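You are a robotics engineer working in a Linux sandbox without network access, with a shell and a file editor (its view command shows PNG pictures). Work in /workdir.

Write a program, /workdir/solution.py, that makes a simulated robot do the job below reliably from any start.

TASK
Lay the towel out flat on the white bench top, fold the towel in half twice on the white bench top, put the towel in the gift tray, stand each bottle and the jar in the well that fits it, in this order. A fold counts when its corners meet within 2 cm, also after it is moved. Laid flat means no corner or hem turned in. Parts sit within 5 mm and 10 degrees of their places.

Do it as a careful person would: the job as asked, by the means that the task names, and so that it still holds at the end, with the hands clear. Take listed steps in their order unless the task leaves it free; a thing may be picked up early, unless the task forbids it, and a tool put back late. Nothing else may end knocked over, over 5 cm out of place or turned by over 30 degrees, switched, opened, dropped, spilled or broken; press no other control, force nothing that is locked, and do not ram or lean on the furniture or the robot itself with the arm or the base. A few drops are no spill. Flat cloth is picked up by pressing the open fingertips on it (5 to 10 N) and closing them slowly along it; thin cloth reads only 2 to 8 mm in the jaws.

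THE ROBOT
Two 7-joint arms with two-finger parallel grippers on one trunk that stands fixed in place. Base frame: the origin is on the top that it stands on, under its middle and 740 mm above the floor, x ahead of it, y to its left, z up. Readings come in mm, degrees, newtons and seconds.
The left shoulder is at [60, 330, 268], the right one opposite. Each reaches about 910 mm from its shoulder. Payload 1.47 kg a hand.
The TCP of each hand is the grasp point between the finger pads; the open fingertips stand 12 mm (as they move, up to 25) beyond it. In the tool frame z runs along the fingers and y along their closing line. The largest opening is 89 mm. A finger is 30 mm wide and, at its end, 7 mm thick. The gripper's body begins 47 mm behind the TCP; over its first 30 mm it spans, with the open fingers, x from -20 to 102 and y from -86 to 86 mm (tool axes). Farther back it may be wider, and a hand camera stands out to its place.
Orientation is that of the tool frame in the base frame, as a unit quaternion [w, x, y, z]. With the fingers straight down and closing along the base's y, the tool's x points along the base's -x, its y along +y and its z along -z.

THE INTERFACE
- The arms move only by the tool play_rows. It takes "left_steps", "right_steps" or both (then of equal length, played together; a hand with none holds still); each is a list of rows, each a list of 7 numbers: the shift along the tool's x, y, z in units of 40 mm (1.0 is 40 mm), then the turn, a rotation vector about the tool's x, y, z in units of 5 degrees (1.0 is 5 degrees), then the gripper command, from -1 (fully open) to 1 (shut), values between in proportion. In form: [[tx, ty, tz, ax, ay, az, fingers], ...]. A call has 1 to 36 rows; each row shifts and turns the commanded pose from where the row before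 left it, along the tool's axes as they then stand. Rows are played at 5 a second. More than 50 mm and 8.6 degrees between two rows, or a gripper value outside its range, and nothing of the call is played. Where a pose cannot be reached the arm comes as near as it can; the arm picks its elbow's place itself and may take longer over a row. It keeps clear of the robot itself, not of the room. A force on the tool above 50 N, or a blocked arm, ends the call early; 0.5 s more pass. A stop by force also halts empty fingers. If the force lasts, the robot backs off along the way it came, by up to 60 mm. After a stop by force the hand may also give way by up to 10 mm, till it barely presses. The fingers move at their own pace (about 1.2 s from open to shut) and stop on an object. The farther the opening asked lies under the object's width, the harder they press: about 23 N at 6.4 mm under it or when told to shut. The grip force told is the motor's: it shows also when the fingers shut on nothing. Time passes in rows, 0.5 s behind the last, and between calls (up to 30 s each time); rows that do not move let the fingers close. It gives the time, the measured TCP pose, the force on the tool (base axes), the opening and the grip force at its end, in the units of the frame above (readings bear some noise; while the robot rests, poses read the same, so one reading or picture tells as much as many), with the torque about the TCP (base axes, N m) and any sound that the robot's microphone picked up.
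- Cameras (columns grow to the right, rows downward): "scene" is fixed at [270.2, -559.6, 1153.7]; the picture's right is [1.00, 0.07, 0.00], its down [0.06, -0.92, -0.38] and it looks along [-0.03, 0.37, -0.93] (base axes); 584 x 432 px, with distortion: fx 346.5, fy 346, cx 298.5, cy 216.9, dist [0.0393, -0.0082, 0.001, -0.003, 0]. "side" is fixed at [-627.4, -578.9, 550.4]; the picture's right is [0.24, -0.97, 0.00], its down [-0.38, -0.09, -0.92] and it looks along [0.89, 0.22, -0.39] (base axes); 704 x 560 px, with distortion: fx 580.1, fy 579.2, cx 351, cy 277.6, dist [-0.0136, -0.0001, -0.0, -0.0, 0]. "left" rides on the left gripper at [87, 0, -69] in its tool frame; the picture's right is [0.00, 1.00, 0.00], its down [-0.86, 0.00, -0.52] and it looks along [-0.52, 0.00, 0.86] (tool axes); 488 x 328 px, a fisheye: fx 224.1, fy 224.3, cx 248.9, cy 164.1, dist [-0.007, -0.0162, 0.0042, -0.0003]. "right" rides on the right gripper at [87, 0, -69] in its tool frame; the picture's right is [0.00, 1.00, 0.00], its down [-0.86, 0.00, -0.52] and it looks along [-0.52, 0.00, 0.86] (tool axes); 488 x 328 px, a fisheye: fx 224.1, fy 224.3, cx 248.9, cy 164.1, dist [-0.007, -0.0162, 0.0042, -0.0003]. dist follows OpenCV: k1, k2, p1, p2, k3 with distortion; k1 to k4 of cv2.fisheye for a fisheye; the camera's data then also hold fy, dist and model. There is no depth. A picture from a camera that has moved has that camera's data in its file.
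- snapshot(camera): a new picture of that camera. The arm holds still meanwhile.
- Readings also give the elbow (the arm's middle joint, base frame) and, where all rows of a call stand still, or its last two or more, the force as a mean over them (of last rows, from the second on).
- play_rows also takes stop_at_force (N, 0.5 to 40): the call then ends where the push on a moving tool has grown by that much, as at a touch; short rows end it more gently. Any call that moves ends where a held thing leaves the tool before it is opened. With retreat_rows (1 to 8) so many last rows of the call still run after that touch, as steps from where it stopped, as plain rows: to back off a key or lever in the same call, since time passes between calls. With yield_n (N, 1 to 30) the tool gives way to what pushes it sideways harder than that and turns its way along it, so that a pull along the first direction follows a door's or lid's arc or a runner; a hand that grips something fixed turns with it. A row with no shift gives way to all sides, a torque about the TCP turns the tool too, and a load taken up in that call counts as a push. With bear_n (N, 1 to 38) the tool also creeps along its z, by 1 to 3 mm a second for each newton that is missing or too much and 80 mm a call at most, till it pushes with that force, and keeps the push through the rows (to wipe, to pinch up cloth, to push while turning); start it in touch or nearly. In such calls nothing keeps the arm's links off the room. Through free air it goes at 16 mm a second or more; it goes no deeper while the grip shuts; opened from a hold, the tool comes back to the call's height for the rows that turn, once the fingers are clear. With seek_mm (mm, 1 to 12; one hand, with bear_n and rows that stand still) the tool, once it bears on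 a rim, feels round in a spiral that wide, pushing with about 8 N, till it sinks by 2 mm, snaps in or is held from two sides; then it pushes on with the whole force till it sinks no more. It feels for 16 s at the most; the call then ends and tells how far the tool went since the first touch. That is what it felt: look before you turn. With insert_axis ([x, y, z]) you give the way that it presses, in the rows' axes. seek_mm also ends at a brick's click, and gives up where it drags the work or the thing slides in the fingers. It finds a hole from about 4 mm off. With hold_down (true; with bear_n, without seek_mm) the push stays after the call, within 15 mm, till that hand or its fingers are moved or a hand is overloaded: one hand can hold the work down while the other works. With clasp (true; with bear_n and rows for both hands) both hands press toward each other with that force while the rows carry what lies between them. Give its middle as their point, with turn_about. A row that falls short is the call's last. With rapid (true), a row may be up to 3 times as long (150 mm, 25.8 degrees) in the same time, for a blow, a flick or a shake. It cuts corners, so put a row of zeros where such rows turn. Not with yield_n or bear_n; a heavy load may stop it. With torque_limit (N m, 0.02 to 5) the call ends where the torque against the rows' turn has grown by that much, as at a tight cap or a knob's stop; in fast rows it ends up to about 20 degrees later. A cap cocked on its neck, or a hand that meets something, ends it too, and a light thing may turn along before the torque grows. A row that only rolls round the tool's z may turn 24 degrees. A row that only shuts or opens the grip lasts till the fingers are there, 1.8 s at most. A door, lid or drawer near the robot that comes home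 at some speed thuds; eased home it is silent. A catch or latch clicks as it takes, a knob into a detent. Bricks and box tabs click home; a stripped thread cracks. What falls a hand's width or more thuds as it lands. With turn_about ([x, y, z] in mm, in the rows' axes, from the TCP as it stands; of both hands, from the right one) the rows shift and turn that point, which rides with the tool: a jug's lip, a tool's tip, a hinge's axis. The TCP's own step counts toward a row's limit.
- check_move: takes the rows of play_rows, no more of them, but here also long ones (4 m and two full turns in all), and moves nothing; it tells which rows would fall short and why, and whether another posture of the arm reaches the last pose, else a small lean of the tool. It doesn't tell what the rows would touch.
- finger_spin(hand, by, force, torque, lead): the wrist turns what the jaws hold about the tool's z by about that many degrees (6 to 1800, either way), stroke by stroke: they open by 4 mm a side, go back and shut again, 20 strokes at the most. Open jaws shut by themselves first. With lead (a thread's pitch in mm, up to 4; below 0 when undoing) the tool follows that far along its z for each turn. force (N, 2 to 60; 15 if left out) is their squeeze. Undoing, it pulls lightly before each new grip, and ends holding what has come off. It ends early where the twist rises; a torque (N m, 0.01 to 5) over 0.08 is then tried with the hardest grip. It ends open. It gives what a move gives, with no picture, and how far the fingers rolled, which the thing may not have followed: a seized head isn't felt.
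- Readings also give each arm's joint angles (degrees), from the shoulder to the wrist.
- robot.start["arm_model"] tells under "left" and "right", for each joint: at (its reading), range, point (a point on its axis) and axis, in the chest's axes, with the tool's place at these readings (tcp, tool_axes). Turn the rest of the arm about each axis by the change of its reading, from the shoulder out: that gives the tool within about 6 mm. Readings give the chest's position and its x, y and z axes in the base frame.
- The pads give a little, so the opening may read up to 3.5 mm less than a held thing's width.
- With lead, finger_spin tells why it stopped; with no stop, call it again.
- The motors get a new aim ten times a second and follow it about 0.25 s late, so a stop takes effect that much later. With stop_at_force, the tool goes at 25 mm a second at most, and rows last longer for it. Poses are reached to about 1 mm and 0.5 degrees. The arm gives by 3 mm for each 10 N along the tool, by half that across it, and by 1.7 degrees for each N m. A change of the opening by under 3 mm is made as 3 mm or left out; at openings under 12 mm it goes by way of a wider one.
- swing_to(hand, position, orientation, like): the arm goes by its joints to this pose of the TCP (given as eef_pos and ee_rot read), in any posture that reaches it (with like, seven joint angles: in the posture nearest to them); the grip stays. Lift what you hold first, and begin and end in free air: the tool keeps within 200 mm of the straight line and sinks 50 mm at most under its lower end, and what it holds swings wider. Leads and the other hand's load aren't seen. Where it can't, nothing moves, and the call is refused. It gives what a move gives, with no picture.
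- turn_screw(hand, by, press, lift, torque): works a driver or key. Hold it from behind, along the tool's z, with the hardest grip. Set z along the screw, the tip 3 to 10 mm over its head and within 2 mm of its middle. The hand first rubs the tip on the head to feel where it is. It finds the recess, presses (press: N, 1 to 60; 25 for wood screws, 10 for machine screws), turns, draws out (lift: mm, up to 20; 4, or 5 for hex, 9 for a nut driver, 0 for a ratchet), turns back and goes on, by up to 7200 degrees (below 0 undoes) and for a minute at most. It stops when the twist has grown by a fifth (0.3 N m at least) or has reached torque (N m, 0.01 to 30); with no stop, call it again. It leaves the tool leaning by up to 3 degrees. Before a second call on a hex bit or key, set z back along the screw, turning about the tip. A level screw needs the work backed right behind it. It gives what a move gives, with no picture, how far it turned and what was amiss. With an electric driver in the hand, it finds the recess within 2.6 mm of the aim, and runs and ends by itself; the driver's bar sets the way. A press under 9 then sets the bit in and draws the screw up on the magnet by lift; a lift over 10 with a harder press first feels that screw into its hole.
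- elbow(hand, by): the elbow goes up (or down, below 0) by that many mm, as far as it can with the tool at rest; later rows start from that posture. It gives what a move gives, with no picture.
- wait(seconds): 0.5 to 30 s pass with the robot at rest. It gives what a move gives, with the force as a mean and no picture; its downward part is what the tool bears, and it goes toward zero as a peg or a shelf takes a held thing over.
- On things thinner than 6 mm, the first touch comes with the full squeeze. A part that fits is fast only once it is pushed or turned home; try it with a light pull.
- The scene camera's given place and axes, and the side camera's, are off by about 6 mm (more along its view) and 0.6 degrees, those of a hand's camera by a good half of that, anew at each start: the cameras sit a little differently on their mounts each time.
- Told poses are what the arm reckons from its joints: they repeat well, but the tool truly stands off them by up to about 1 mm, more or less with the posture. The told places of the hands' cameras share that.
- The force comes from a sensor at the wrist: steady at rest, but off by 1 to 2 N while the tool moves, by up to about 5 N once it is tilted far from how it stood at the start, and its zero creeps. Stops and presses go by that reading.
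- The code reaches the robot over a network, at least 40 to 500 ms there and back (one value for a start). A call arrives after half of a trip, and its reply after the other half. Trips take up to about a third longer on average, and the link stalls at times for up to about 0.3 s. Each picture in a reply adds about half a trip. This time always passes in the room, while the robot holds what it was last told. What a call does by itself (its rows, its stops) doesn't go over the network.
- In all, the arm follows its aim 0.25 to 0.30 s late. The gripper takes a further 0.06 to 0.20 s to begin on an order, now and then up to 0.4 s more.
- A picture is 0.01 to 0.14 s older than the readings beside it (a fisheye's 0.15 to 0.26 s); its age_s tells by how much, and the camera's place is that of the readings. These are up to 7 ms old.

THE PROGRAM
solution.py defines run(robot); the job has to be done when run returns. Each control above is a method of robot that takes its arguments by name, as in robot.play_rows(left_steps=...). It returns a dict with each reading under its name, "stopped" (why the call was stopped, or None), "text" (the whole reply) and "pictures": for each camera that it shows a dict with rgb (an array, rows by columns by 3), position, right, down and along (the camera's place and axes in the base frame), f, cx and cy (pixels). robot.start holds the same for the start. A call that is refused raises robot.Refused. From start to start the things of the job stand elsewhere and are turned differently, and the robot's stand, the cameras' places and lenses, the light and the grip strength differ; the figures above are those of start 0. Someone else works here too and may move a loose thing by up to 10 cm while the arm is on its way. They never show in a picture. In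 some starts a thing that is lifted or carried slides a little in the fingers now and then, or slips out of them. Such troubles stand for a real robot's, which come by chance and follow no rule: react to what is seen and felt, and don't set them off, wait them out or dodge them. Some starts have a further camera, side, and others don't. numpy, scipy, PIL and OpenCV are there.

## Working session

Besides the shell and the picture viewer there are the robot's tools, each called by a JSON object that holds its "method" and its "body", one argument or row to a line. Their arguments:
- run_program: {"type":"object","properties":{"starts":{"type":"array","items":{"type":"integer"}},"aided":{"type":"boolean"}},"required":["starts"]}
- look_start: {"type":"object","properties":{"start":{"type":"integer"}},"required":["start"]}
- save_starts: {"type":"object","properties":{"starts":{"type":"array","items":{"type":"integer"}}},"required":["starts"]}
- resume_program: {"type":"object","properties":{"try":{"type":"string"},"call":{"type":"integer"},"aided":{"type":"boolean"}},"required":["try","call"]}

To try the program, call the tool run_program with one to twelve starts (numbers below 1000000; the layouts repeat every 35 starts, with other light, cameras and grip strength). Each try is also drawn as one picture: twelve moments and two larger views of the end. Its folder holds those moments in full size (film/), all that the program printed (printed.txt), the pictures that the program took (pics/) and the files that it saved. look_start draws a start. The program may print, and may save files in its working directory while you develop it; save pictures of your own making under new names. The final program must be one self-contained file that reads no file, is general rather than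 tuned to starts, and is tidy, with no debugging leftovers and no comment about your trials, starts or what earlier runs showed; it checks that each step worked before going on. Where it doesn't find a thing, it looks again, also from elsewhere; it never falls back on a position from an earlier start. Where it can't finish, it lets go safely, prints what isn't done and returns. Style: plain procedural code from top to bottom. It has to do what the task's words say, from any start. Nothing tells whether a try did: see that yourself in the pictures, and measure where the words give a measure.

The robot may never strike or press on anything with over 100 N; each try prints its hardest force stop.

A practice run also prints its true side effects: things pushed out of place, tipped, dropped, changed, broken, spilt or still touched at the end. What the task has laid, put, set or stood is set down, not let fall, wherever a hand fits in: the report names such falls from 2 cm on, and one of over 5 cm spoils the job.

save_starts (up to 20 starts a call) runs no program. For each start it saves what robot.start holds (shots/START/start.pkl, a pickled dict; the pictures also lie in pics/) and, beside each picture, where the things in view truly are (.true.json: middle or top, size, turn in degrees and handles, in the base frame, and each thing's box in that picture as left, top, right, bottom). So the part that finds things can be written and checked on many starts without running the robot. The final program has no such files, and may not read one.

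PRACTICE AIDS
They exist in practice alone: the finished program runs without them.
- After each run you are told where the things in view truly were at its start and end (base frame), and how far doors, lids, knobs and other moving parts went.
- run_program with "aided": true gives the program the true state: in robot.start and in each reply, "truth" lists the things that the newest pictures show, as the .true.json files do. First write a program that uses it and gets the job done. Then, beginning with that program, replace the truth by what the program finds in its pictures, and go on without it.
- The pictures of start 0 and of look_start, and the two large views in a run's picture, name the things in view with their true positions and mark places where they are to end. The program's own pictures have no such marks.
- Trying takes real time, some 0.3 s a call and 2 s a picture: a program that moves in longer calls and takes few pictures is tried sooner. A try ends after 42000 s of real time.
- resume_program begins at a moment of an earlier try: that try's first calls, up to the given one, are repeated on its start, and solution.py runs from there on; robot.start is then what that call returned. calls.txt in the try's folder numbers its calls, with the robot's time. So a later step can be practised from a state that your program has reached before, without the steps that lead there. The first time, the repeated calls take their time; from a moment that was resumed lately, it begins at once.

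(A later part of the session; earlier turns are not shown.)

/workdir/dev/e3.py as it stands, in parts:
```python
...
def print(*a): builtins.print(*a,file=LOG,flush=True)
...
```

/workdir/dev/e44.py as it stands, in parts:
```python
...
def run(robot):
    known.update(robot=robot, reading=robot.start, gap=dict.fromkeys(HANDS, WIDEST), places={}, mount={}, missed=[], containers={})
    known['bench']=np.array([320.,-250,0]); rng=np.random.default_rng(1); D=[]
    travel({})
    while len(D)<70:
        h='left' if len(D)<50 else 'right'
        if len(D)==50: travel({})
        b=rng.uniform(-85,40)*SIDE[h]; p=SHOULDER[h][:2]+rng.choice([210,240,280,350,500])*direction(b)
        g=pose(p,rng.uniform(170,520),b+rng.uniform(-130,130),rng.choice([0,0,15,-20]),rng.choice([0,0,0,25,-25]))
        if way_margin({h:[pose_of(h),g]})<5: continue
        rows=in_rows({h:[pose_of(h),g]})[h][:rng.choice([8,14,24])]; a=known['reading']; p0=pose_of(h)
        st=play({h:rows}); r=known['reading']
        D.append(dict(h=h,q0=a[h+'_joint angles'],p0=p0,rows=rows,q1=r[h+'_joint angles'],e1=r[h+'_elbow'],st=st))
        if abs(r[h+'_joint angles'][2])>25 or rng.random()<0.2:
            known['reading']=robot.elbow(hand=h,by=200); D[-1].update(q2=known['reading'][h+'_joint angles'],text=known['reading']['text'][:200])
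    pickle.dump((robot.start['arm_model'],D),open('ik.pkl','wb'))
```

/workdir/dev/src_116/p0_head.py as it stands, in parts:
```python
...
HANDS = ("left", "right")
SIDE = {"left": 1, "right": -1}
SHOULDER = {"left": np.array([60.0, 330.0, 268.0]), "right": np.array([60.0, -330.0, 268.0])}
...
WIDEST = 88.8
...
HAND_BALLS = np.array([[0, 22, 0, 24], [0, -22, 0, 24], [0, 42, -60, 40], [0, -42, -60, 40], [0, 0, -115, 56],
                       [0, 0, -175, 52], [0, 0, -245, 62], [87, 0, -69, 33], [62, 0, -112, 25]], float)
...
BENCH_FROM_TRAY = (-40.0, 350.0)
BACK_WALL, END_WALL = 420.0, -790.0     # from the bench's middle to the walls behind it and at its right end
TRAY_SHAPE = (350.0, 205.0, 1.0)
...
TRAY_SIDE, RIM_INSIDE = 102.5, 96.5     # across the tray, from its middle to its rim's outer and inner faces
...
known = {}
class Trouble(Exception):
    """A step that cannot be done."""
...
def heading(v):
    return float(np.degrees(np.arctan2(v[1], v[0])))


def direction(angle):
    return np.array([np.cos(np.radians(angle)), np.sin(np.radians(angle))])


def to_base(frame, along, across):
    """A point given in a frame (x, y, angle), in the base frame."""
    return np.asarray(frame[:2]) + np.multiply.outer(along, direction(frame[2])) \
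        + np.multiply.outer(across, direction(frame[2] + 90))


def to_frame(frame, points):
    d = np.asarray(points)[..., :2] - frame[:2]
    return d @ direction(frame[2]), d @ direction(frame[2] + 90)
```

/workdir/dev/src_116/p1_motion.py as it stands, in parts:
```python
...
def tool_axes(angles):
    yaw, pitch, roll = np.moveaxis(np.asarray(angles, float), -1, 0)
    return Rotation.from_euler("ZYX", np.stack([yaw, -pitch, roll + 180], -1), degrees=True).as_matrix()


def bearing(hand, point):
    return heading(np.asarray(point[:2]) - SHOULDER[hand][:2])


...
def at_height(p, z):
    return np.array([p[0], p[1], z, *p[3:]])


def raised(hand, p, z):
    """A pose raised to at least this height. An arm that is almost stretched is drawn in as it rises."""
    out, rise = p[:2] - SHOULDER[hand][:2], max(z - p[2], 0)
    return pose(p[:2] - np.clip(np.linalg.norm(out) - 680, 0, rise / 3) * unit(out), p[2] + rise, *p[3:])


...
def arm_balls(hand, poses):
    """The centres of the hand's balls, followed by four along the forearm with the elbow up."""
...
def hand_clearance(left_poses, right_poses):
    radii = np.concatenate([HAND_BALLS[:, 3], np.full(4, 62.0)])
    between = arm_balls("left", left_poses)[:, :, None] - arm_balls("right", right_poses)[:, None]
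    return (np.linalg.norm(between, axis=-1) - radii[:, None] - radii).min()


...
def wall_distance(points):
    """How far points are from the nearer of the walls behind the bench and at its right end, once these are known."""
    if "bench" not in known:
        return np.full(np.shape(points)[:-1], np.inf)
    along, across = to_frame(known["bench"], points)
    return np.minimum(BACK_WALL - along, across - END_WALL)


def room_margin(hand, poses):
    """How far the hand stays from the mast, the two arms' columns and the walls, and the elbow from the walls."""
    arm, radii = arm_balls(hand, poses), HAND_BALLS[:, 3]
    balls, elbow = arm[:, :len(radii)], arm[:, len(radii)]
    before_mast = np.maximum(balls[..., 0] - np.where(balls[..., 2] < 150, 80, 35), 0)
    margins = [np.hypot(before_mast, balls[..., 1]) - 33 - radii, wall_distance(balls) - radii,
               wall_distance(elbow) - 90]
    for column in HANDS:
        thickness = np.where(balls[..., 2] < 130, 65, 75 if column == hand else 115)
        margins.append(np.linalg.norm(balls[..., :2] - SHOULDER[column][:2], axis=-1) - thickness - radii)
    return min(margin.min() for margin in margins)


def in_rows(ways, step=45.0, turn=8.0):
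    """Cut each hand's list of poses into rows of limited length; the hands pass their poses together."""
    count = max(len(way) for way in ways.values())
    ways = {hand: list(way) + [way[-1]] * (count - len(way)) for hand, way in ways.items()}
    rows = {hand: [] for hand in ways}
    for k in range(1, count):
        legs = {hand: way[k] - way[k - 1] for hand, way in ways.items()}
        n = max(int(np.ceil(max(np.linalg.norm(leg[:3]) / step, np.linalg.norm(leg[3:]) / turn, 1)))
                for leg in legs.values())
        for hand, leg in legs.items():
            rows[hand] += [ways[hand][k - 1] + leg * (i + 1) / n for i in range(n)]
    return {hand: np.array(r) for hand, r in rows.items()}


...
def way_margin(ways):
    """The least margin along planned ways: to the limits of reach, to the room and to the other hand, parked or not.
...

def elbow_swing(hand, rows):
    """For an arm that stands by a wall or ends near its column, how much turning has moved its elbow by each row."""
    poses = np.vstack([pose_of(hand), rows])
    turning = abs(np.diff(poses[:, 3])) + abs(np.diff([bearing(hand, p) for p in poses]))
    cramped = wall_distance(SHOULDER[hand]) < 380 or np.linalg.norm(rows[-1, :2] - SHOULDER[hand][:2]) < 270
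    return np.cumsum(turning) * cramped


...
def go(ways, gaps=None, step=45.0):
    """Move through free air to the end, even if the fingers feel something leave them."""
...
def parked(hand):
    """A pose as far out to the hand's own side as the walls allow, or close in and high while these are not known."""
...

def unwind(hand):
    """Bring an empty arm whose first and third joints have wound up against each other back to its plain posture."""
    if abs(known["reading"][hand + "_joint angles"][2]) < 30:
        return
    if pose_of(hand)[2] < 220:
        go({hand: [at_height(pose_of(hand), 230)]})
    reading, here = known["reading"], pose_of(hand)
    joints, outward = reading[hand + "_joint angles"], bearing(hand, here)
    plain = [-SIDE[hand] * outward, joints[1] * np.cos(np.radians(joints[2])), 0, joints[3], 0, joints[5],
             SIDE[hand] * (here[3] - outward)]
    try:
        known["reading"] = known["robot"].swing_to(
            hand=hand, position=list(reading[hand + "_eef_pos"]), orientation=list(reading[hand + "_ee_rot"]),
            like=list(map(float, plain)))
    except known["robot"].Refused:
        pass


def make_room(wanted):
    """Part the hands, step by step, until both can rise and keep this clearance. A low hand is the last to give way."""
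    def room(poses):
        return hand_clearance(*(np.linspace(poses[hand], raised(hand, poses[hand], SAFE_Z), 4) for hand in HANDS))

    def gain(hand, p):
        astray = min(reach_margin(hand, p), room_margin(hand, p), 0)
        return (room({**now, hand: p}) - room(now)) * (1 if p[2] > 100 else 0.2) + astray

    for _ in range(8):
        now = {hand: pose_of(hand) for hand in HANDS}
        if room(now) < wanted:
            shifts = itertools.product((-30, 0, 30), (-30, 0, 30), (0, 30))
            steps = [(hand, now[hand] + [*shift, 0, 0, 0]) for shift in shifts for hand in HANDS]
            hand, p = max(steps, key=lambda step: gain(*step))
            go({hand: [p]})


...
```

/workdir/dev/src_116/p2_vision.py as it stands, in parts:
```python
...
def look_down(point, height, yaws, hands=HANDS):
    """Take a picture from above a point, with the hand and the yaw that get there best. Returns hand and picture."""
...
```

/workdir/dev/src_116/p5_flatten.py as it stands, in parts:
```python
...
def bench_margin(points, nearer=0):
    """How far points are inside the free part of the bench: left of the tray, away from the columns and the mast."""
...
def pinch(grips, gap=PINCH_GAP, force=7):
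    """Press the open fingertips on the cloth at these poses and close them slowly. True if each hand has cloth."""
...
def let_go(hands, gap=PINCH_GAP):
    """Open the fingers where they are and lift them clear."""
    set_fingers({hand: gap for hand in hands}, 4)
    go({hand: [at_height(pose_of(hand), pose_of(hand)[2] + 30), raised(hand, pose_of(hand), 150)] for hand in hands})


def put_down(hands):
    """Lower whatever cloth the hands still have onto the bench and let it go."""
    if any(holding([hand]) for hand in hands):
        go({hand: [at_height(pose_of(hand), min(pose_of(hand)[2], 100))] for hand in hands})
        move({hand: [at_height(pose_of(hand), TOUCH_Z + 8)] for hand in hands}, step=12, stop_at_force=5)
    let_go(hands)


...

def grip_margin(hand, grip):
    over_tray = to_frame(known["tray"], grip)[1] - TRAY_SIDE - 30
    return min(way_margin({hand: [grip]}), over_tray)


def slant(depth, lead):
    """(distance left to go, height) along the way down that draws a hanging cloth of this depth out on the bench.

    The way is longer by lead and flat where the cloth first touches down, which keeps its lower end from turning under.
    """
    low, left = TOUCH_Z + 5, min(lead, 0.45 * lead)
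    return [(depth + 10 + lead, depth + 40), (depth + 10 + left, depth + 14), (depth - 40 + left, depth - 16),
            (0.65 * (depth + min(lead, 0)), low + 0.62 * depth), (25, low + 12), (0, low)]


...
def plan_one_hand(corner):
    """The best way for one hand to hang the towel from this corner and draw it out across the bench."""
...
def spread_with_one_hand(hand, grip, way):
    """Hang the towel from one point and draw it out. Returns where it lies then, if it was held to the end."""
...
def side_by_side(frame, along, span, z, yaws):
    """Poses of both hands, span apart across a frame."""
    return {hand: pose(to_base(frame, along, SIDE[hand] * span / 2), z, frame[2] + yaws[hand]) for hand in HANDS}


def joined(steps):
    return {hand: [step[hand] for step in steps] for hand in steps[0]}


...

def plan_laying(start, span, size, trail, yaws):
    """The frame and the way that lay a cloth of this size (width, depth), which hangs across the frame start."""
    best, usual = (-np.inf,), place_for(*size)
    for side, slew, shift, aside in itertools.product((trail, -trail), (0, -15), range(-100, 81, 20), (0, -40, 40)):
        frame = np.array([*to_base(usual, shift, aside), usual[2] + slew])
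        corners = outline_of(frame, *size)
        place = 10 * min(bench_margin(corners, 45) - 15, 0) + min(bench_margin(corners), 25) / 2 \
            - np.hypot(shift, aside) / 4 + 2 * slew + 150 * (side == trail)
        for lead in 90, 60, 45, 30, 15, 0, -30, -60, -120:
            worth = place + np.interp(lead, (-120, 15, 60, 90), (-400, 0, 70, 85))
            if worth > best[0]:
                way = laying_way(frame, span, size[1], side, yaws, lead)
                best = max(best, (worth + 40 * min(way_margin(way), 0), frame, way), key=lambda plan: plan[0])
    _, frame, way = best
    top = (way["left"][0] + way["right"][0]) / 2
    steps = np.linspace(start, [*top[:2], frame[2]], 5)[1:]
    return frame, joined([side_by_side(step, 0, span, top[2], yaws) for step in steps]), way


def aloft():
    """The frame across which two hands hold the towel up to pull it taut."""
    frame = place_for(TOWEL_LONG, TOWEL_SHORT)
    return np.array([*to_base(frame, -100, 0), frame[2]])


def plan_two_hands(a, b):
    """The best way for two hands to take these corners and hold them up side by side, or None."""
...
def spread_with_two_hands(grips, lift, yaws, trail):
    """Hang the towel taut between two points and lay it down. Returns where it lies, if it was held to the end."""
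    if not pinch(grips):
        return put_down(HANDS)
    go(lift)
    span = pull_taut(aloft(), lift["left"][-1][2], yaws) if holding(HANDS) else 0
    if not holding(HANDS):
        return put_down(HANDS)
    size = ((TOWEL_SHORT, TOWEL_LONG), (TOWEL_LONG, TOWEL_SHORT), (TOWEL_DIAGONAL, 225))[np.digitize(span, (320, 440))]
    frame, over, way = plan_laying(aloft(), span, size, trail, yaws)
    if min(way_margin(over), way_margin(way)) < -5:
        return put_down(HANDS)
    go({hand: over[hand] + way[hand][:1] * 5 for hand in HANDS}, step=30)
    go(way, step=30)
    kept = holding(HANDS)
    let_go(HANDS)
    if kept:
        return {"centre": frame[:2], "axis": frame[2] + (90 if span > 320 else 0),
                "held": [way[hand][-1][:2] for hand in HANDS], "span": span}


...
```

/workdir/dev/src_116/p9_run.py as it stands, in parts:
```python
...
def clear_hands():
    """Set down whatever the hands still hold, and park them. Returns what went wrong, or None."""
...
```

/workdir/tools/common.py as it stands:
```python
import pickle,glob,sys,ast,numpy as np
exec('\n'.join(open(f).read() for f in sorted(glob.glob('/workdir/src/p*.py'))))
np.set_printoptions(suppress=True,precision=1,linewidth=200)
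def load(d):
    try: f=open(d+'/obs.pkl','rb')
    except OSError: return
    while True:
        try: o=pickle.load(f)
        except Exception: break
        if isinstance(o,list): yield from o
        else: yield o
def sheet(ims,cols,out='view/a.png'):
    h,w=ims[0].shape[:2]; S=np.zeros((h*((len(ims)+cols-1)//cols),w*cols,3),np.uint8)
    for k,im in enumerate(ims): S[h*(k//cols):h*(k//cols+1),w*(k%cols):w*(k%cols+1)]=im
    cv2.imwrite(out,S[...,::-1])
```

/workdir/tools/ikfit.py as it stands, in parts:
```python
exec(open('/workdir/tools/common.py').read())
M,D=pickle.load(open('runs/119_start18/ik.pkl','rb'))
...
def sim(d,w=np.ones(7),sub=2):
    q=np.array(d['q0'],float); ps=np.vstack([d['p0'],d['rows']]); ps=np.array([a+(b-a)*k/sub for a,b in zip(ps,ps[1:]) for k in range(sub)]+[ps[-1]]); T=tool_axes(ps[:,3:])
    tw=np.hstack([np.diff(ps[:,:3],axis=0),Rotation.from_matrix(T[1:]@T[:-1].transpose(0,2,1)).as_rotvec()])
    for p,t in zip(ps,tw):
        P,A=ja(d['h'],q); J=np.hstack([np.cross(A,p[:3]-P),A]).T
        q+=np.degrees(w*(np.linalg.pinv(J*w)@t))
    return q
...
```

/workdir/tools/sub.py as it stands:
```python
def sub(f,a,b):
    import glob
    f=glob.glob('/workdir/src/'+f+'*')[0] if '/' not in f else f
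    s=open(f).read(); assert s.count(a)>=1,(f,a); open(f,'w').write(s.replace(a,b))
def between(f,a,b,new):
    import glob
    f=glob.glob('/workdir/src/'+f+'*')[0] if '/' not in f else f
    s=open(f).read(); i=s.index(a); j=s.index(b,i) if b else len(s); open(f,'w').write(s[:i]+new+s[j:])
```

```bash
cd /workdir && cat > /tmp/ed.py <<'E'
exec(open('/workdir/tools/sub.py').read())
sub('p0','BACK_WALL, END_WALL = 420.0, -790.0','BACK_WALL, END_WALL = 420.0, -860.0')
between('p1','def room_margin(','def in_rows(','''def elbow_room(hand, elbow, axis):
    """How far an elbow and its housing, which stands out along its axis to the arm's outer side, are from the walls."""
    return np.minimum(wall_distance(elbow), wall_distance(elbow + 100 * SIDE[hand] * axis)) - 65


def elbow_margin(hand, arm):
    """How much room an arm, given by its balls, has to spare between its raised elbow and the walls."""
    axis = np.cross([0, 0, 1], arm[:, 6] - SHOULDER[hand])
    return elbow_room(hand, arm[:, len(HAND_BALLS)], axis / np.linalg.norm(axis, axis=1, keepdims=True)).min() - 15


def room_margin(hand, poses):
    """How far the hand stays from the mast, the two arms' columns and the walls, and the elbow from the walls."""
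    arm, radii = arm_balls(hand, poses), HAND_BALLS[:, 3]
    balls = arm[:, :len(radii)]
    before_mast = np.maximum(balls[..., 0] - np.where(balls[..., 2] < 150, 80, 35), 0)
    margins = [np.hypot(before_mast, balls[..., 1]) - 33 - radii, wall_distance(balls) - radii, elbow_margin(hand, arm)]
    for column in HANDS:
        thickness = np.where(balls[..., 2] < 130, 65, 75 if column == hand else 115)
        margins.append(np.linalg.norm(balls[..., :2] - SHOULDER[column][:2], axis=-1) - thickness - radii)
    return min(margin.min() for margin in margins)


''')
between('p1','def elbow_swing(','def go(','''def joint_axes(hand, angles):
    """A point on each joint's axis and the axis's direction, at these joint angles."""
    model = known["arms"][hand]
    points, axes = np.add(model["point"], [0, 0, SHOULDER[hand][2]]), np.array(model["axis"])
    for k, change in enumerate(np.subtract(angles, model["at"])):
        turn = cv2.Rodrigues(np.radians(change) * axes[k])[0]
        points[k:], axes[k:] = points[k] + (points[k:] - points[k]) @ turn.T, axes[k:] @ turn.T
    return points, axes


def jacobian(points, axes, tcp):
    return np.hstack([np.cross(axes, tcp - points), axes]).T


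def swivelled(hand, by):
    """The joint angles after they have changed by this much in all to swing the elbow aside, with the tool at rest."""
    angles = np.array(known["reading"][hand + "_joint angles"])
    for _ in range(4):
        idle = np.linalg.svd(jacobian(*joint_axes(hand, angles), pose_of(hand)[:3]))[2][-1]
        angles = angles + by / 4 * np.sign(idle[2]) * idle
    return angles


def elbow_room_along(hand, angles, rows):
    """The elbow's room now and its least room up to each row, if the joints follow the rows with the least motion."""
    poses = np.vstack([pose_of(hand), rows])
    poses = np.insert(poses, range(1, len(poses)), (poses[1:] + poses[:-1]) / 2, axis=0)
    tool, rooms = tool_axes(poses[:, 3:]), []
    turns = Rotation.from_matrix(tool[1:] @ tool[:-1].transpose(0, 2, 1)).as_rotvec()
    for p, motion in zip(poses, [*np.hstack([np.diff(poses[:, :3], axis=0), turns]), np.zeros(6)]):
        points, axes = joint_axes(hand, angles)
        rooms.append(elbow_room(hand, points[3], axes[3]))
        angles = angles + np.degrees(np.linalg.pinv(jacobian(points, axes, p[:3])) @ motion)
    return np.minimum.accumulate(rooms)[::2]


def take_posture(hand, angles):
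    """Change to the posture nearest to these joint angles that leaves the tool where it is, if the robot can."""
    reading = known["reading"]
    try:
        known["reading"] = known["robot"].swing_to(
            hand=hand, position=list(reading[hand + "_eef_pos"]), orientation=list(reading[hand + "_ee_rot"]),
            like=list(map(float, angles)))
    except known["robot"].Refused:
        pass


def rows_clear_of_walls(hand, rows):
    """Swing the elbow away from the walls as far as these rows need. Returns how many of them can then be played."""
    if wall_distance(SHOULDER[hand]) > 420:
        return len(rows)
    for swings_left in range(5, -1, -1):
        postures = [swivelled(hand, by) for by in (0, -25, 25)]
        rooms = np.array([elbow_room_along(hand, angles, rows) for angles in postures])
        best = (np.clip(rooms, -20, 25).sum(1) - [0, 3, 3]).argmax()
        if best == 0 or not swings_left:
            break
        take_posture(hand, postures[best])
    count = (rooms[0, 1:] > min(12, rooms[0, 0] - 1)).sum()
    if not count:
        raise Trouble("an elbow would meet the wall")
    return count


def elbow_swing(hand, rows):
    """For an arm that ends near its column, how much turning has moved its elbow by each row."""
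    poses = np.vstack([pose_of(hand), rows])
    turning = abs(np.diff(poses[:, 3])) + abs(np.diff([bearing(hand, p) for p in poses]))
    return np.cumsum(turning) * (np.linalg.norm(rows[-1, :2] - SHOULDER[hand][:2]) < 270)


def swung_aside(hand):
    """Whether an arm's elbow has swung far aside, though the walls leave room for it to be raised."""
    return abs(known["reading"][hand + "_joint angles"][2]) > 28 and elbow_margin(hand, arm_balls(hand, pose_of(hand))) > 10


def move(ways, gaps=None, step=45.0, **options):
    """Move each hand in straight lines through its list of poses. Returns why it stopped early, or None."""
    rows = in_rows({hand: [pose_of(hand), *way] for hand, way in ways.items()}, step)
    while len(next(iter(rows.values()))):
        swings = {hand: elbow_swing(hand, r)[:36] for hand, r in rows.items()}
        count = max(1, min((swing < 60).sum() for swing in swings.values()))
        for hand, r in rows.items():
            count = rows_clear_of_walls(hand, r[:count])
        stopped = play({hand: r[:count] for hand, r in rows.items()}, gaps, **options)
        if stopped:
            return stopped
        for hand in rows:
            if swings[hand][count - 1] > 15 and swung_aside(hand) and pose_of(hand)[2] > 120:
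                known["reading"] = known["robot"].elbow(hand=hand, by=200)
        rows = {hand: r[count:] for hand, r in rows.items()}
    return None


''')
between('p1','def unwind(','def make_room(','''def unwind(hand):
    """Bring an empty arm whose first and third joints have wound up against each other back to its plain posture."""
    if not swung_aside(hand):
        return
    if pose_of(hand)[2] < 220:
        go({hand: [at_height(pose_of(hand), 230)]})
    joints, outward = known["reading"][hand + "_joint angles"], bearing(hand, pose_of(hand))
    take_posture(hand, [-SIDE[hand] * outward, joints[1] * np.cos(np.radians(joints[2])), 0, joints[3], 0, joints[5],
                        SIDE[hand] * (pose_of(hand)[3] - outward)])


''')
sub('p1','''    return abs(known["reading"][hand + "_joint angles"][2]) > 28 and elbow_margin(hand, arm_balls(hand, pose_of(hand))) > 10
''','''    third_joint = known["reading"][hand + "_joint angles"][2]
    return abs(third_joint) > 28 and elbow_margin(hand, arm_balls(hand, pose_of(hand))) > 10
''')
sub('p9','''    known.update(robot=robot, reading=robot.start, gap=dict.fromkeys(HANDS, WIDEST), places={}, mount={}, missed=[],
                 containers={})''','''    known.update(robot=robot, reading=robot.start, arms=robot.start["arm_model"], gap=dict.fromkeys(HANDS, WIDEST),
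                 places={}, mount={}, missed=[], containers={})''')
between('p5','def grip_margin(','def slant(','''def beside_tray(p):
    """How far the fingers at this pose are from coming down on the tray."""
    return to_frame(known["tray"], p)[1] - TRAY_SIDE - 30


def grip_margin(hand, grip):
    return min(way_margin({hand: [grip]}), beside_tray(grip))


''')
sub('p5','''def plan_laying(''','''def laying_margin(way):
    return min(way_margin(way), beside_tray(way["right"][-1]))


def plan_laying(''')
sub('p5','worth + 40 * min(way_margin(way), 0)','worth + 40 * min(laying_margin(way), 0)')
sub('p5','''    frame, over, way = plan_laying(aloft(), span, size, trail, yaws)
    if min(way_margin(over), way_margin(way)) < -5:
        return put_down(HANDS)
''','''    for slack in 0, 40, 80:
        frame, over, way = plan_laying(aloft(), span - slack, size, trail, yaws)
        if min(way_margin(over), laying_margin(way)) > -5:
            break
    else:
        return put_down(HANDS)
''')
E
python /tmp/ed.py; awk 'length>120{print FILENAME": "FNR}' src/*.py
cat > tools/fuzz2.py <<'E'
# joint-level fake robot: python tools/fuzz2.py seconds layout...
exec(open('/workdir/tools/common.py').read())
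import traceback,collections,time
M=pickle.load(open('/workdir/shots/34/start.pkl','rb'))['arm_model']
P={}; G={}; worst=collections.defaultdict(list); used=collections.Counter()
def pose_of(h): return P[h].copy()
def gap_of(h): return max(G[h],3.0)
def picture(c): return {'position':np.array([0,0,490.])}
def where(): return '>'.join(f.name for f in traceback.extract_stack()[1:-2] if f.name not in('go','move','play','<module>'))
def fkt(h,q):
    m=M[h]; pts=np.vstack([m['point'],m['tcp']])+[0,0,268]; ax=np.vstack([m['axis'],m['tool_axes']])
    for k,c in enumerate(np.subtract(q,m['at'])):
        t=cv2.Rodrigues(np.radians(c)*ax[k])[0]; pts[k:],ax[k:]=pts[k]+(pts[k:]-pts[k])@t.T,ax[k:]@t.T
    return pts[:7],ax[:7],pts[7],ax[7:].T
def ik(h,q,p,n=3):
    q=np.array(q,float)
    for _ in range(n):
        pts,ax,t,R=fkt(h,q); e=np.r_[p[:3]-t,cv2.Rodrigues(tool_axes(p[3:])@R.T)[0].ravel()]
        d=np.degrees(np.linalg.pinv(jacobian(pts,ax,t))@e); q+=d*min(1,15/max(abs(d).max(),1e-9))
    return q
def plainq(h,p):
    o=bearing(h,p); e=arm_balls(h,p)[0,9]-SHOULDER[h]
    return ik(h,[-SIDE[h]*o,np.degrees(np.arctan2(e[:2]@direction(o),e[2]))-10,0,110,0,80,SIDE[h]*(p[3]-o)],p,25)
def Q(h): return known['reading'][h+'_joint angles']
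def setq(h,q): known['reading'][h+'_joint angles']=q
def room_now(h):
    a,b=joint_axes(h,Q(h)); return elbow_room(h,a[3],b[3])
class R:
    Refused=KeyError
    def swing_to(s,hand,position,orientation,like):
        w=where(); used['swing' if 'unwind' not in w else 'unwind']+=1
        if 'unwind' not in w and P[hand][2]<100: used['low swing '+w]+=1
        setq(hand,ik(hand,like,P[hand],20)); note(hand,P[hand]); return known['reading']
    def elbow(s,hand,by):
        used['elbow']+=1
        for _ in range(40):
            o=[swivelled(hand,b) for b in(0,-5,5)]; z=[joint_axes(hand,q)[0][3,2] for q in o]
            if max(z)<z[0]+0.3: break
            setq(hand,o[np.argmax(z)])
        note(hand,P[hand]); return known['reading']
def note(h,p):
    r=room_now(h)
    if r<8: worst['ELBOW',h,where()].append((round(r),np.int32(p).tolist(),np.int32(Q(h)).tolist()))
    if abs(Q(h)).max()>172 and abs(Q(h)).argmax()!=3 or abs(Q(h)[2])>75: worst['joint',h,where()].append((-round(abs(Q(h)[2])),np.int32(p).tolist(),np.int32(Q(h)).tolist()))
def play(rows,gaps=None,**o):
    left,right=(rows.get(h,pose_of(h)) for h in HANDS); used['play']+=1
    if hand_clearance(left,right)<min(5,hand_clearance(pose_of('left'),pose_of('right'))-2): raise Trouble('meet '+where()+' %.0f'%hand_clearance(left,right))
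    for h,r in rows.items():
        for nm,f,lim in(('reach',reach_margin,-8),('room',room_margin,-25)):
            m=f(h,r)
            if m<lim: k=np.argmin([f(h,q) for q in r]); worst[nm,h,where()].append((round(m),np.int32(r[k]).tolist()))
        for p in r:
            setq(h,ik(h,ik(h,Q(h),(p+P[h])/2,2),p,2)); P[h]=p.copy(); note(h,p)
        G[h]=np.broadcast_to((gaps or {}).get(h,known['gap'][h]),len(r))[-1]; known['gap'][h]=G[h]
def pull_taut(frame,z,yaws):
    span=max(rng.choice([235,410,495]),np.linalg.norm(P['left'][:2]-P['right'][:2])); move(joined([side_by_side(frame,0,span,z,yaws)])); known['span']=span; return span
TR=[(360,-600,0),(360,-400,0),(360,-300,0),(360,-250,0),(360,-200,0),(360,-150,0),(310,-550,0),(260,-500,0),(607,-382,45),(537,-311,45)]
def reset():
    for h in HANDS: P[h]=parked(h); G[h]=WIDEST; setq(h,plainq(h,P[h]))
def setup(i):
    tray=TR[i]; known.clear(); known.update(arms=M,reading=collections.defaultdict(list),places={},tray=np.array(tray,float),missed=[],gap=dict.fromkeys(HANDS,WIDEST),robot=R()); known['bench']=np.array([*to_base(tray,-40,350),tray[2]]); reset(); return tray
def rp():
    while True:
        p=np.array([rng.uniform(80,700),rng.uniform(-450,600)])
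        if bench_margin(p[None],60)>0: return p
for i in map(int,sys.argv[2:]):
    tray=setup(i); rng=np.random.default_rng(i); t0=time.time(); worst.clear(); used.clear(); n=0
    while time.time()-t0<float(sys.argv[1]):
        try:
            a,b=[{'tip':rp(),'inward':rng.uniform(-180,180)} for _ in range(2)]
            d=np.linalg.norm(a['tip']-b['tip'])
            if rng.random()<0.6:
                if not 90<d<520: continue
                s=rng.choice([-1,1]); a['inward']=heading(b['tip']-a['tip'])+s*45+rng.normal(0,25); b['inward']=heading(a['tip']-b['tip'])-s*45+rng.normal(0,25)
                plan=plan_two_hands(a,b); used['plan2',bool(plan)]+=1
                if not plan: continue
                if rng.random()<0.8:
                    last=spread_with_two_hands(*plan); used['lay',int(np.digitize(known['span'],(320,440))),last and round(known['span']-np.linalg.norm(last['held'][0]-last['held'][1]))]+=1
                else: last=(pinch(plan[0]),put_down(HANDS))[1]
            else:
                m,*plan=plan_one_hand(a); used['plan1',bool(m>0)]+=1
                if m<=0: continue
                last=spread_with_one_hand(*plan) if rng.random()<0.8 else (pinch({plan[0]:plan[1]}),let_go([plan[0]]))[1]
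            n+=1
            c,ax=(last['centre'],last['axis']) if last else (rp(),rng.uniform(0,180))
            look_down(c,490,(ax+90,ax-90))
            if rng.random()<0.4: ax=rng.uniform(0,180); look_down(c+rng.normal(0,40,2),515,(ax+90,ax-90))
        except Trouble as t:
            print('  ',t,'>'.join(f.name for f in traceback.extract_tb(t.__traceback__)[1:-3]),[np.int32(P[h]).tolist() for h in HANDS],np.int32(Q('left' if tray[2] else 'right')),'->',clear_hands()); reset()
    print(tray,'n',n,dict(sorted(used.items(),key=str)))
    for k,v in worst.items(): print('    ',k,len(v),min(v))
E
nproc; export OMP_NUM_THREADS=1 OPENBLAS_NUM_THREADS=1; for i in 8 9 5 4; do python tools/fuzz2.py 200 $i > /tmp/fz$i.txt 2>&1 & done; wait; cat /tmp/fz{8,9,5,4}.txt | cut -c1-330
```

```text
2
(607, -382, 45) n 227 {'elbow': 31, 'low swing spread_with_two_hands>let_go>rows_clear_of_walls>take_posture': 1, 'low swing spread_with_two_hands>rows_clear_of_walls>take_posture': 1, 'play': 2927, 'swing': 54, 'unwind': 161, ('lay', 0, 0): 9, ('lay', 1, 0): 32, ('lay', 2, 0): 35, ('plan1', False): 58, ('plan1', True): 137, ('p
     ('joint', 'right', 'spread_with_two_hands>pinch>travel') 20 (-126, [529, 27, 130, -16, 0, 0], [-101, -41, 126, 93, 35, 64, 31])
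     ('joint', 'right', 'spread_with_two_hands>pinch') 270 (-133, [529, 27, 33, -16, 0, 0], [-104, -49, 132, 95, 43, 54, 28])
     ('joint', 'right', 'spread_with_two_hands') 292 (-197, [496, -197, 205, 75, 0, 0], [-179, 1, 196, 122, 0, 59, -58])
     ('joint', 'right', 'spread_with_one_hand>pinch>travel') 37 (-115, [593, -124, 130, -141, 0, 0], [-108, -45, 115, 97, 44, 67, 135])
     ('joint', 'right', 'spread_with_one_hand>pinch') 272 (-123, [593, -124, 33, -141, 0, 0], [-112, -52, 123, 100, 52, 57, 131])
     ('joint', 'right', 'spread_with_one_hand') 286 (-137, [339, 268, 33, 5, 0, 0], [-88, -59, 136, 72, 41, 63, 40])
     ('joint', 'right', 'spread_with_one_hand>let_go>set_fingers') 76 (-137, [339, 268, 33, 5, 0, 0], [-88, -59, 136, 72, 41, 63, 40])
     ('joint', 'right', 'spread_with_one_hand>let_go') 57 (-136, [339, 268, 63, 5, 0, 0], [-88, -57, 136, 71, 39, 65, 40])
     ('joint', 'right', 'look_down>travel') 449 (-203, [525, -139, 314, 103, 9, 0], [-184, -4, 203, 99, 7, 76, -86])
     ('joint', 'left', 'spread_with_two_hands>pinch>travel') 13 (-93, [145, -146, 130, 74, 0, 0], [-27, -51, 93, 117, 55, 70, 116])
     ('joint', 'left', 'spread_with_two_hands>pinch') 83 (-109, [200, -106, 33, 24, 0, 0], [-40, -47, 109, 126, 59, 53, 56])
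     ('joint', 'left', 'spread_with_two_hands') 50 (-124, [533, 109, 33, -15, 0, 0], [-103, -43, 123, 113, 48, 50, -21])
     ('joint', 'left', 'look_down>travel') 33 (-120, [352, -283, 170, 5, 0, 0], [-89, -60, 119, 53, 49, 86, 51])
     ('joint', 'left', 'spread_with_two_hands>let_go>set_fingers') 12 (-124, [533, 109, 33, -15, 0, 0], [-103, -43, 123, 113, 48, 50, -21])
     ('joint', 'left', 'spread_with_two_hands>let_go') 6 (-120, [533, 109, 63, -15, 0, 0], [-101, -41, 120, 113, 45, 53, -19])
     ('joint', 'right', 'spread_with_two_hands>pull_taut') 19 (-118, [494, -235, 490, -110, 0, 0], [-111, -5, 118, 69, 4, 107, 119])
     ('joint', 'right', 'spread_with_two_hands>let_go>set_fingers') 40 (-194, [657, -105, 33, 75, 0, 0], [-169, -46, 193, 82, -12, 51, -47])
     ('joint', 'right', 'spread_with_two_hands>let_go') 34 (-195, [657, -105, 106, 75, 0, 0], [-170, -40, 194, 80, -10, 60, -48])
     ('joint', 'right', 'pinch>travel') 26 (-129, [555, 61, 130, -28, 0, 0], [-107, -48, 129, 79, 37, 69, 46])
     ('joint', 'right', 'pinch') 231 (-134, [555, 61, 33, -28, 0, 0], [-109, -55, 134, 82, 43, 59, 43])
     ('joint', 'right', 'put_down') 12 (-131, [613, -16, 36, -86, 0, 0], [-117, -57, 131, 81, 45, 62, 91])
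     ('joint', 'right', 'put_down>let_go>set_fingers') 16 (-131, [613, -16, 36, -86, 0, 0], [-117, -57, 131, 81, 45, 62, 91])
     ('joint', 'right', 'put_down>let_go') 9 (-130, [613, -16, 66, -86, 0, 0], [-116, -55, 129, 80, 44, 64, 92])
     ('joint', 'right', 'spread_with_two_hands>elbow') 1 (-178, [228, -352, 480, 75, 0, 0], [-181, 47, 177, 110, -1, 116, -79])
     ('joint', 'left', 'spread_with_two_hands>rows_clear_of_walls>take_posture>swing_to') 1 (-81, [104, -138, 480, -15, 0, 0], [-38, -34, 80, 62, 38, 117, 44])
     ('joint', 'right', 'let_go>set_fingers') 28 (-133, [555, 61, 58, -28, 0, 0], [-108, -53, 132, 82, 41, 62, 44])
     ('joint', 'right', 'let_go') 14 (-131, [555, 61, 88, -28, 0, 0], [-108, -51, 131, 81, 40, 65, 45])
     ('joint', 'left', 'spread_with_one_hand') 13 (-125, [358, -297, 33, 5, 0, 0], [-90, -72, 124, 54, 54, 74, 49])
     ('joint', 'left', 'spread_with_one_hand>let_go>set_fingers') 4 (-125, [358, -297, 33, 5, 0, 0], [-90, -72, 124, 54, 54, 74, 49])
     ('joint', 'left', 'spread_with_one_hand>let_go') 3 (-124, [358, -297, 63, 5, 0, 0], [-90, -69, 123, 54, 53, 77, 50])
     ('reach', 'left', 'look_down>travel') 2 (-51, [120, 470, 400, 70, 15, 0])
     ('room', 'left', 'look_down>travel') 2 (-47, [120, 470, 400, 70, 15, 0])
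     ('reach', 'left', 'spread_with_two_hands>pinch>travel') 1 (-51, [120, 470, 400, 70, 15, 0])
     ('room', 'left', 'spread_with_two_hands>pinch>travel') 1 (-47, [120, 470, 400, 70, 15, 0])
(537, -311, 45) n 194 {'elbow': 39, 'low swing spread_with_one_hand>pinch>rows_clear_of_walls>take_posture': 3, 'low swing spread_with_one_hand>rows_clear_of_walls>take_posture': 7, 'low swing spread_with_two_hands>rows_clear_of_walls>take_posture': 1, 'play': 2460, 'swing': 64, 'unwind': 110, ('lay', 0, 0): 10, ('lay', 1, 0): 1
     ('joint', 'left', 'spread_with_two_hands>pinch>travel') 2 (-77, [235, -57, 130, 77, 0, 0], [-34, -78, 77, 128, 72, 92, 93])
     ('joint', 'left', 'spread_with_two_hands>pinch') 41 (-117, [301, 42, 33, -98, 0, 0], [-63, -13, 116, 147, 25, 28, -67])
     ('joint', 'left', 'spread_with_two_hands') 7 (-92, [422, 185, 33, 90, 0, 0], [-72, -73, 92, 138, 80, 76, 59])
     ('joint', 'left', 'spread_with_two_hands>let_go>set_fingers') 4 (-92, [422, 185, 33, 90, 0, 0], [-72, -73, 92, 138, 80, 76, 59])
     ('joint', 'left', 'spread_with_two_hands>let_go') 2 (-87, [422, 185, 63, 90, 0, 0], [-71, -72, 87, 138, 76, 79, 60])
     ('joint', 'left', 'spread_with_one_hand') 42 (-137, [355, -277, 33, 5, 0, 0], [-91, -62, 137, 66, 41, 65, 50])
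     ('joint', 'left', 'spread_with_one_hand>let_go>set_fingers') 12 (-137, [355, -277, 33, 5, 0, 0], [-91, -62, 137, 66, 41, 65, 50])
     ('joint', 'left', 'spread_with_one_hand>let_go') 9 (-136, [355, -277, 63, 5, 0, 0], [-91, -60, 135, 65, 40, 68, 51])
     ('joint', 'left', 'look_down>travel') 36 (-165, [236, 192, 400, -20, 15, 0], [186, 63, -165, 134, 14, 92, -3])
     ('joint', 'left', 'spread_with_one_hand>pinch') 59 (-127, [139, -148, 33, 79, 0, 0], [-47, -34, 127, 122, 41, 42, 130])
     ('joint', 'right', 'look_down>travel') 191 (-151, [327, -12, 400, 44, 15, 0], [-90, 27, 151, 115, -17, 75, 19])
     ('joint', 'right', 'spread_with_two_hands>pinch') 204 (-114, [549, -15, 33, -128, 0, 0], [-97, -62, 113, 96, 62, 66, 126])
     ('joint', 'right', 'pinch>travel') 24 (-122, [413, 61, 130, 42, 0, 0], [-81, -29, 122, 110, 29, 56, -15])
     ('joint', 'right', 'pinch') 184 (-132, [413, 61, 33, 42, 0, 0], [-87, -39, 132, 112, 40, 46, -21])
     ('joint', 'right', 'put_down') 16 (-132, [413, 61, 36, 42, 0, 0], [-87, -38, 131, 112, 39, 46, -21])
     ('joint', 'right', 'put_down>let_go>set_fingers') 24 (-132, [413, 61, 36, 42, 0, 0], [-87, -38, 131, 112, 39, 46, -21])
     ('joint', 'right', 'put_down>let_go') 13 (-129, [413, 61, 66, 42, 0, 0], [-85, -35, 128, 112, 36, 49, -19])
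     ('joint', 'right', 'spread_with_two_hands>pinch>travel') 29 (-106, [549, -15, 130, -128, 0, 0], [-95, -55, 105, 93, 54, 74, 129])
     ('joint', 'right', 'spread_with_two_hands') 146 (-125, [619, -10, 33, -90, 0, 0], [-115, -63, 124, 77, 53, 66, 93])
     ('joint', 'right', 'spread_with_two_hands>pull_taut') 8 (-93, [504, -185, 490, -114, 0, 0], [-105, -25, 92, 61, 28, 114, 113])
     ('joint', 'right', 'spread_with_two_hands>let_go>set_fingers') 24 (-125, [619, -10, 33, -90, 0, 0], [-115, -63, 124, 77, 53, 66, 93])
     ('joint', 'right', 'spread_with_two_hands>let_go') 20 (-123, [619, -10, 63, -90, 0, 0], [-114, -60, 123, 77, 51, 69, 94])
     ('joint', 'right', 'spread_with_one_hand>pinch>travel') 13 (-113, [161, 156, 130, 68, 0, 0], [-40, -27, 112, 117, 31, 55, -12])
     ('joint', 'right', 'spread_with_one_hand>pinch') 126 (-126, [161, 156, 33, 68, 0, 0], [-50, -37, 126, 119, 43, 45, -20])
     ('joint', 'right', 'spread_with_one_hand') 106 (-136, [308, 260, 33, 5, 0, 0], [-82, -56, 136, 79, 41, 60, 40])
     ('joint', 'right', 'spread_with_one_hand>let_go>set_fingers') 36 (-136, [308, 260, 33, 5, 0, 0], [-82, -56, 136, 79, 41, 60, 40])
     ('joint', 'right', 'spread_with_one_hand>let_go') 27 (-135, [308, 260, 63, 5, 0, 0], [-82, -53, 134, 79, 39, 63, 41])
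     ('joint', 'right', 'let_go>set_fingers') 12 (-121, [468, -65, 58, -34, 0, 0], [-90, -33, 121, 122, 40, 46, 39])
     ('joint', 'right', 'let_go') 8 (-116, [468, -65, 88, -34, 0, 0], [-87, -30, 116, 121, 36, 49, 41])
     ('joint', 'left', 'spread_with_one_hand>pinch>travel') 4 (-113, [139, -148, 130, 79, 0, 0], [-36, -23, 112, 120, 27, 53, 139])
     ('joint', 'left', 'look_down>travel>elbow') 1 (-179, [236, 192, 400, -20, 15, 0], [222, 58, -178, 135, -4, 89, 21])
(360, -150, 0) n 282 {'elbow': 45, 'play': 3315, 'swing': 25, 'unwind': 115, ('lay', 0, 0): 7, ('lay', 1, 0): 39, ('lay', 2, 0): 38, ('plan1', False): 87, ('plan1', True): 185, ('plan2', False): 264, ('plan2', True): 97}
     ('joint', 'left', 'spread_with_one_hand>pinch>travel') 53 (-121, [588, 613, 130, 1, 0, 0], [108, -46, -120, 89, -42, 68, -1])
     ('joint', 'left', 'spread_with_one_hand>pinch') 469 (-127, [588, 613, 33, 1, 0, 0], [111, -54, -127, 92, -48, 58, 1])
     ('joint', 'left', 'spread_with_one_hand') 1277 (-173, [492, 46, 33, 20, 0, 0], [-139, -26, 173, 117, 5, 36, 49])
     ('joint', 'left', 'spread_with_one_hand>let_go>set_fingers') 140 (-173, [492, 46, 33, 20, 0, 0], [-139, -26, 173, 117, 5, 36, 49])
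     ('joint', 'left', 'spread_with_one_hand>let_go') 102 (-173, [492, 46, 63, 20, 0, 0], [-139, -22, 172, 117, 4, 40, 50])
     ('joint', 'left', 'look_down>travel') 426 (-186, [612, 268, 187, -41, 1, 0], [191, -17, -185, 101, 2, 60, -36])
     ('joint', 'right', 'spread_with_two_hands>pinch>travel') 219 (-140, [418, 247, 130, 184, 0, 0], [-100, -55, 139, 59, 33, 75, -140])
     ('joint', 'right', 'spread_with_two_hands>pinch') 984 (-144, [432, 271, 33, 184, 0, 0], [-106, -69, 143, 47, 35, 71, -138])
     ('joint', 'right', 'spread_with_two_hands') 1462 (-141, [427, 255, 97, 181, 0, 0], [-103, -60, 140, 55, 34, 73, -137])
     ('joint', 'right', 'spread_with_two_hands>pull_taut') 50 (-126, [340, -7, 490, 185, 0, 0], [-75, 2, 126, 74, -1, 107, -135])
     ('joint', 'right', 'spread_with_two_hands>let_go>set_fingers') 188 (-135, [565, 35, 33, 162, 0, 0], [-111, -53, 135, 85, 41, 58, -150])
     ('joint', 'right', 'spread_with_two_hands>let_go') 150 (-133, [565, 24, 63, 7, 0, 0], [-110, -50, 132, 87, 40, 60, 4])
     ('joint', 'right', 'look_down>travel') 354 (-163, [278, 40, 170, 161, 0, 0], [-103, 3, 163, 130, -1, 52, -101])
     ('joint', 'left', 'spread_with_two_hands>pinch') 206 (-127, [531, 542, 33, 39, 0, 0], [106, -40, -127, 114, -44, 47, 44])
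     ('joint', 'left', 'spread_with_two_hands') 134 (-186, [463, 274, 197, -37, 0, 0], [193, 9, -185, 132, -1, 56, -28])
     ('joint', 'right', 'look_down>travel>rows_clear_of_walls>take_posture>swing_to') 23 (-163, [278, 40, 150, 161, 0, 0], [-103, 1, 163, 132, 0, 49, -101])
     ('joint', 'left', 'spread_with_two_hands>let_go>set_fingers') 40 (-185, [629, 274, 33, -37, 0, 0], [190, -34, -185, 103, 4, 42, -34])
     ('joint', 'left', 'spread_with_two_hands>let_go') 27 (-186, [629, 274, 63, -37, 0, 0], [190, -31, -185, 103, 4, 46, -34])
     ('joint', 'left', 'pinch') 125 (-105, [444, 414, 33, -128, 0, 0], [89, -36, -105, 140, -55, 43, -101])
     ('joint', 'left', 'let_go>set_fingers') 24 (-98, [444, 414, 58, -128, 0, 0], [83, -34, -97, 140, -51, 46, -104])
     ('joint', 'left', 'let_go') 11 (-90, [444, 414, 88, -128, 0, 0], [77, -34, -89, 140, -46, 50, -106])
     ('joint', 'right', 'pinch>travel') 38 (-122, [408, 149, 130, 208, 0, 0], [-82, -44, 121, 91, 40, 66, -178])
     ('joint', 'right', 'pinch') 189 (-129, [408, 149, 33, 208, 0, 0], [-85, -52, 128, 94, 47, 57, -181])
     ('joint', 'right', 'put_down') 27 (-128, [408, 149, 36, 208, 0, 0], [-85, -52, 128, 94, 47, 57, -181])
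     ('joint', 'right', 'put_down>let_go>set_fingers') 36 (-128, [408, 149, 36, 208, 0, 0], [-85, -52, 128, 94, 47, 57, -181])
     ('joint', 'right', 'put_down>let_go') 27 (-126, [408, 149, 66, 208, 0, 0], [-84, -49, 126, 94, 44, 60, -180])
     ('joint', 'left', 'spread_with_two_hands>pinch>travel') 18 (-116, [531, 542, 130, 39, 0, 0], [98, -30, -116, 112, -33, 57, 38])
     ('joint', 'left', 'pinch>travel') 8 (-80, [373, 32, 130, 118, 0, 0], [-55, -69, 80, 127, 68, 84, 114])
     ('joint', 'left', 'look_down>travel>elbow') 2 (-179, [216, 193, 400, -8, 15, 0], [231, 59, -178, 134, -9, 94, 42])
     ('joint', 'left', 'spread_with_two_hands>pull_taut') 1 (-146, [340, 374, 490, -37, 0, 0], [97, 42, -146, 96, 25, 118, -80])
     ('joint', 'left', 'spread_with_two_hands>elbow') 1 (-178, [209, 274, 480, -37, 0, 0], [194, 48, -178, 111, 1, 117, -20])
     ('reach', 'left', 'look_down>travel') 1 (-14, [192, 602, 425, 235, 15, 0])
     ('reach', 'left', 'spread_with_one_hand>pinch>travel') 1 (-14, [192, 602, 425, 235, 15, 0])
(360, -200, 0) n 271 {'elbow': 73, 'play': 3142, 'swing': 5, 'unwind': 157, ('lay', 0, 0): 15, ('lay', 0, 40): 1, ('lay', 0, 80): 1, ('lay', 1, 0): 31, ('lay', 2, 0): 35, ('plan1', False): 72, ('plan1', True): 174, ('plan2', False): 197, ('plan2', True): 97}
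     ('joint', 'left', 'spread_with_one_hand') 1261 (-146, [320, 312, 359, 0, 0, 0], [-107, 60, 145, 127, -30, 105, 45])
     ('joint', 'left', 'spread_with_one_hand>let_go>set_fingers') 220 (-129, [320, -30, 33, 0, 0, 0], [-73, -25, 129, 132, 34, 35, 29])
     ('joint', 'left', 'spread_with_one_hand>let_go') 163 (-128, [320, -30, 150, 0, 0, 0], [111, 117, -128, 122, 97, 135, 2])
     ('joint', 'left', 'look_down>travel') 356 (-175, [252, 206, 343, -10, 11, 0], [208, 59, -175, 143, 0, 84, 20])
     ('joint', 'left', 'spread_with_one_hand>pinch>travel') 54 (-125, [532, -5, 130, 54, 0, 0], [-101, -39, 124, 96, 35, 63, 67])
     ('joint', 'left', 'spread_with_one_hand>pinch') 514 (-132, [532, -5, 33, 54, 0, 0], [-105, -48, 131, 98, 43, 53, 62])
     ('joint', 'left', 'look_down>travel>elbow') 28 (-180, [253, 199, 400, 0, 15, 0], [224, 54, -179, 133, -10, 90, 43])
     ('joint', 'left', 'pinch') 200 (-127, [467, 483, 33, -2, 0, 0], [104, -24, -126, 134, -35, 35, 2])
     ('joint', 'left', 'let_go>set_fingers') 24 (-121, [467, 483, 58, -2, 0, 0], [99, -20, -121, 134, -29, 38, -1])
     ('joint', 'right', 'spread_with_two_hands>pinch>travel') 209 (-136, [541, 150, 130, 39, 0, 0], [-112, -56, 135, 59, 37, 76, -10])
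     ('joint', 'right', 'spread_with_two_hands>pinch') 879 (-139, [552, 160, 33, 39, 0, 0], [-115, -66, 139, 55, 40, 69, -10])
     ('joint', 'right', 'spread_with_two_hands') 1164 (-153, [134, -64, 480, 45, 0, 0], [-53, 37, 153, 101, -17, 112, 53])
     ('joint', 'right', 'spread_with_two_hands>pull_taut') 36 (-128, [340, -47, 490, 45, 0, 0], [-69, 13, 127, 80, -11, 107, 10])
     ('joint', 'right', 'spread_with_two_hands>let_go>set_fingers') 124 (-143, [629, -57, 33, 44, 0, 0], [178, -51, -142, 83, -34, 56, 0])
     ('joint', 'right', 'spread_with_two_hands>let_go') 94 (-141, [629, -57, 63, 44, 0, 0], [177, -48, -141, 83, -33, 59, -1])
     ('joint', 'right', 'look_down>travel') 401 (-158, [318, -7, 170, -45, 0, 0], [-106, 7, 157, 134, -3, 52, 98])
     ('joint', 'left', 'spread_with_two_hands') 121 (-134, [629, 177, 33, -45, 0, 0], [-127, -48, 133, 96, 41, 53, -55])
     ('joint', 'left', 'spread_with_two_hands>let_go>set_fingers') 36 (-134, [629, 177, 33, -45, 0, 0], [-127, -48, 133, 96, 41, 53, -55])
     ('joint', 'left', 'spread_with_two_hands>let_go') 22 (-132, [629, 177, 63, -45, 0, 0], [-126, -45, 131, 95, 39, 56, -53])
     ('joint', 'right', 'look_down>travel>rows_clear_of_walls>take_posture>swing_to') 4 (-158, [318, -7, 150, -45, 0, 0], [-106, 5, 157, 135, -2, 48, 98])
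     ('joint', 'left', 'spread_with_two_hands>pinch>travel') 39 (-117, [652, 513, 130, 159, 0, 0], [-155, -53, 116, 82, 48, 73, 116])
     ('joint', 'left', 'spread_with_two_hands>pinch') 147 (-126, [492, 434, 33, -25, 0, 0], [111, -27, -126, 132, -37, 37, -12])
     ('joint', 'left', 'pinch>travel') 12 (-104, [467, 483, 130, -2, 0, 0], [83, -6, -103, 132, -8, 46, -16])
     ('joint', 'right', 'pinch>travel') 32 (-109, [404, 58, 130, -5, 0, 0], [-70, -37, 109, 111, 41, 61, 26])
     ('joint', 'right', 'pinch') 189 (-124, [260, 74, 33, 134, 0, 0], [-59, -30, 124, 130, 40, 39, -100])
     ('joint', 'left', 'put_down') 8 (-113, [521, 295, 36, -58, 0, 0], [119, -42, -112, 126, -54, 49, -16])
     ('joint', 'right', 'put_down') 27 (-123, [260, 74, 36, 134, 0, 0], [-59, -29, 123, 130, 40, 39, -99])
     ('joint', 'left', 'put_down>let_go>set_fingers') 16 (-113, [521, 295, 36, -58, 0, 0], [119, -42, -112, 126, -54, 49, -16])
     ('joint', 'right', 'put_down>let_go>set_fingers') 36 (-123, [260, 74, 36, 134, 0, 0], [-59, -29, 123, 130, 40, 39, -99])
     ('joint', 'left', 'put_down>let_go') 4 (-108, [521, 295, 66, -58, 0, 0], [115, -40, -107, 126, -50, 52, -18])
     ('joint', 'right', 'put_down>let_go') 24 (-118, [260, 74, 66, 134, 0, 0], [-54, -25, 117, 130, 34, 42, -96])
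     ('joint', 'left', 'let_go') 9 (-114, [467, 483, 88, -2, 0, 0], [93, -15, -114, 134, -22, 41, -6])
```

```bash
cd /workdir && grep -h "^(" /tmp/fz{8,9}.txt | sed 's/>rows_clear_of_walls>take_posture//g; s/spread_with_//g'; cat > /tmp/chk.py <<'E'
import glob,re,ast,numpy as np
for h in 'lr':
    v=[]
    for d in glob.glob('/workdir/runs/10[67]_*'):
        for l in open(d+'/joints.txt'):
            p,q=ast.literal_eval(re.search(r"\('%s', (.*?)\)"%h,l).group(1)); v.append(abs(q[2]))
    print(h,len(v),np.percentile(v,[50,90,97,99,100]))
E
python /tmp/chk.py
```

```text
(607, -382, 45) n 227 {'elbow': 31, 'low swing two_hands>let_go': 1, 'low swing two_hands': 1, 'play': 2927, 'swing': 54, 'unwind': 161, ('lay', 0, 0): 9, ('lay', 1, 0): 32, ('lay', 2, 0): 35, ('plan1', False): 58, ('plan1', True): 137, ('plan2', False): 154, ('plan2', True): 90}
(537, -311, 45) n 194 {'elbow': 39, 'low swing one_hand>pinch': 3, 'low swing one_hand': 7, 'low swing two_hands': 1, 'play': 2460, 'swing': 64, 'unwind': 110, ('lay', 0, 0): 10, ('lay', 1, 0): 17, ('lay', 2, 0): 2, ('lay', 2, 40): 12, ('plan1', False): 70, ('plan1', True): 139, ('plan2', False): 156, ('plan2', True): 55}
l 5167 [ 15.    30.    57.    90.34 173.  ]
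r 5167 [ 16.    38.    56.   111.34 157.  ]
```

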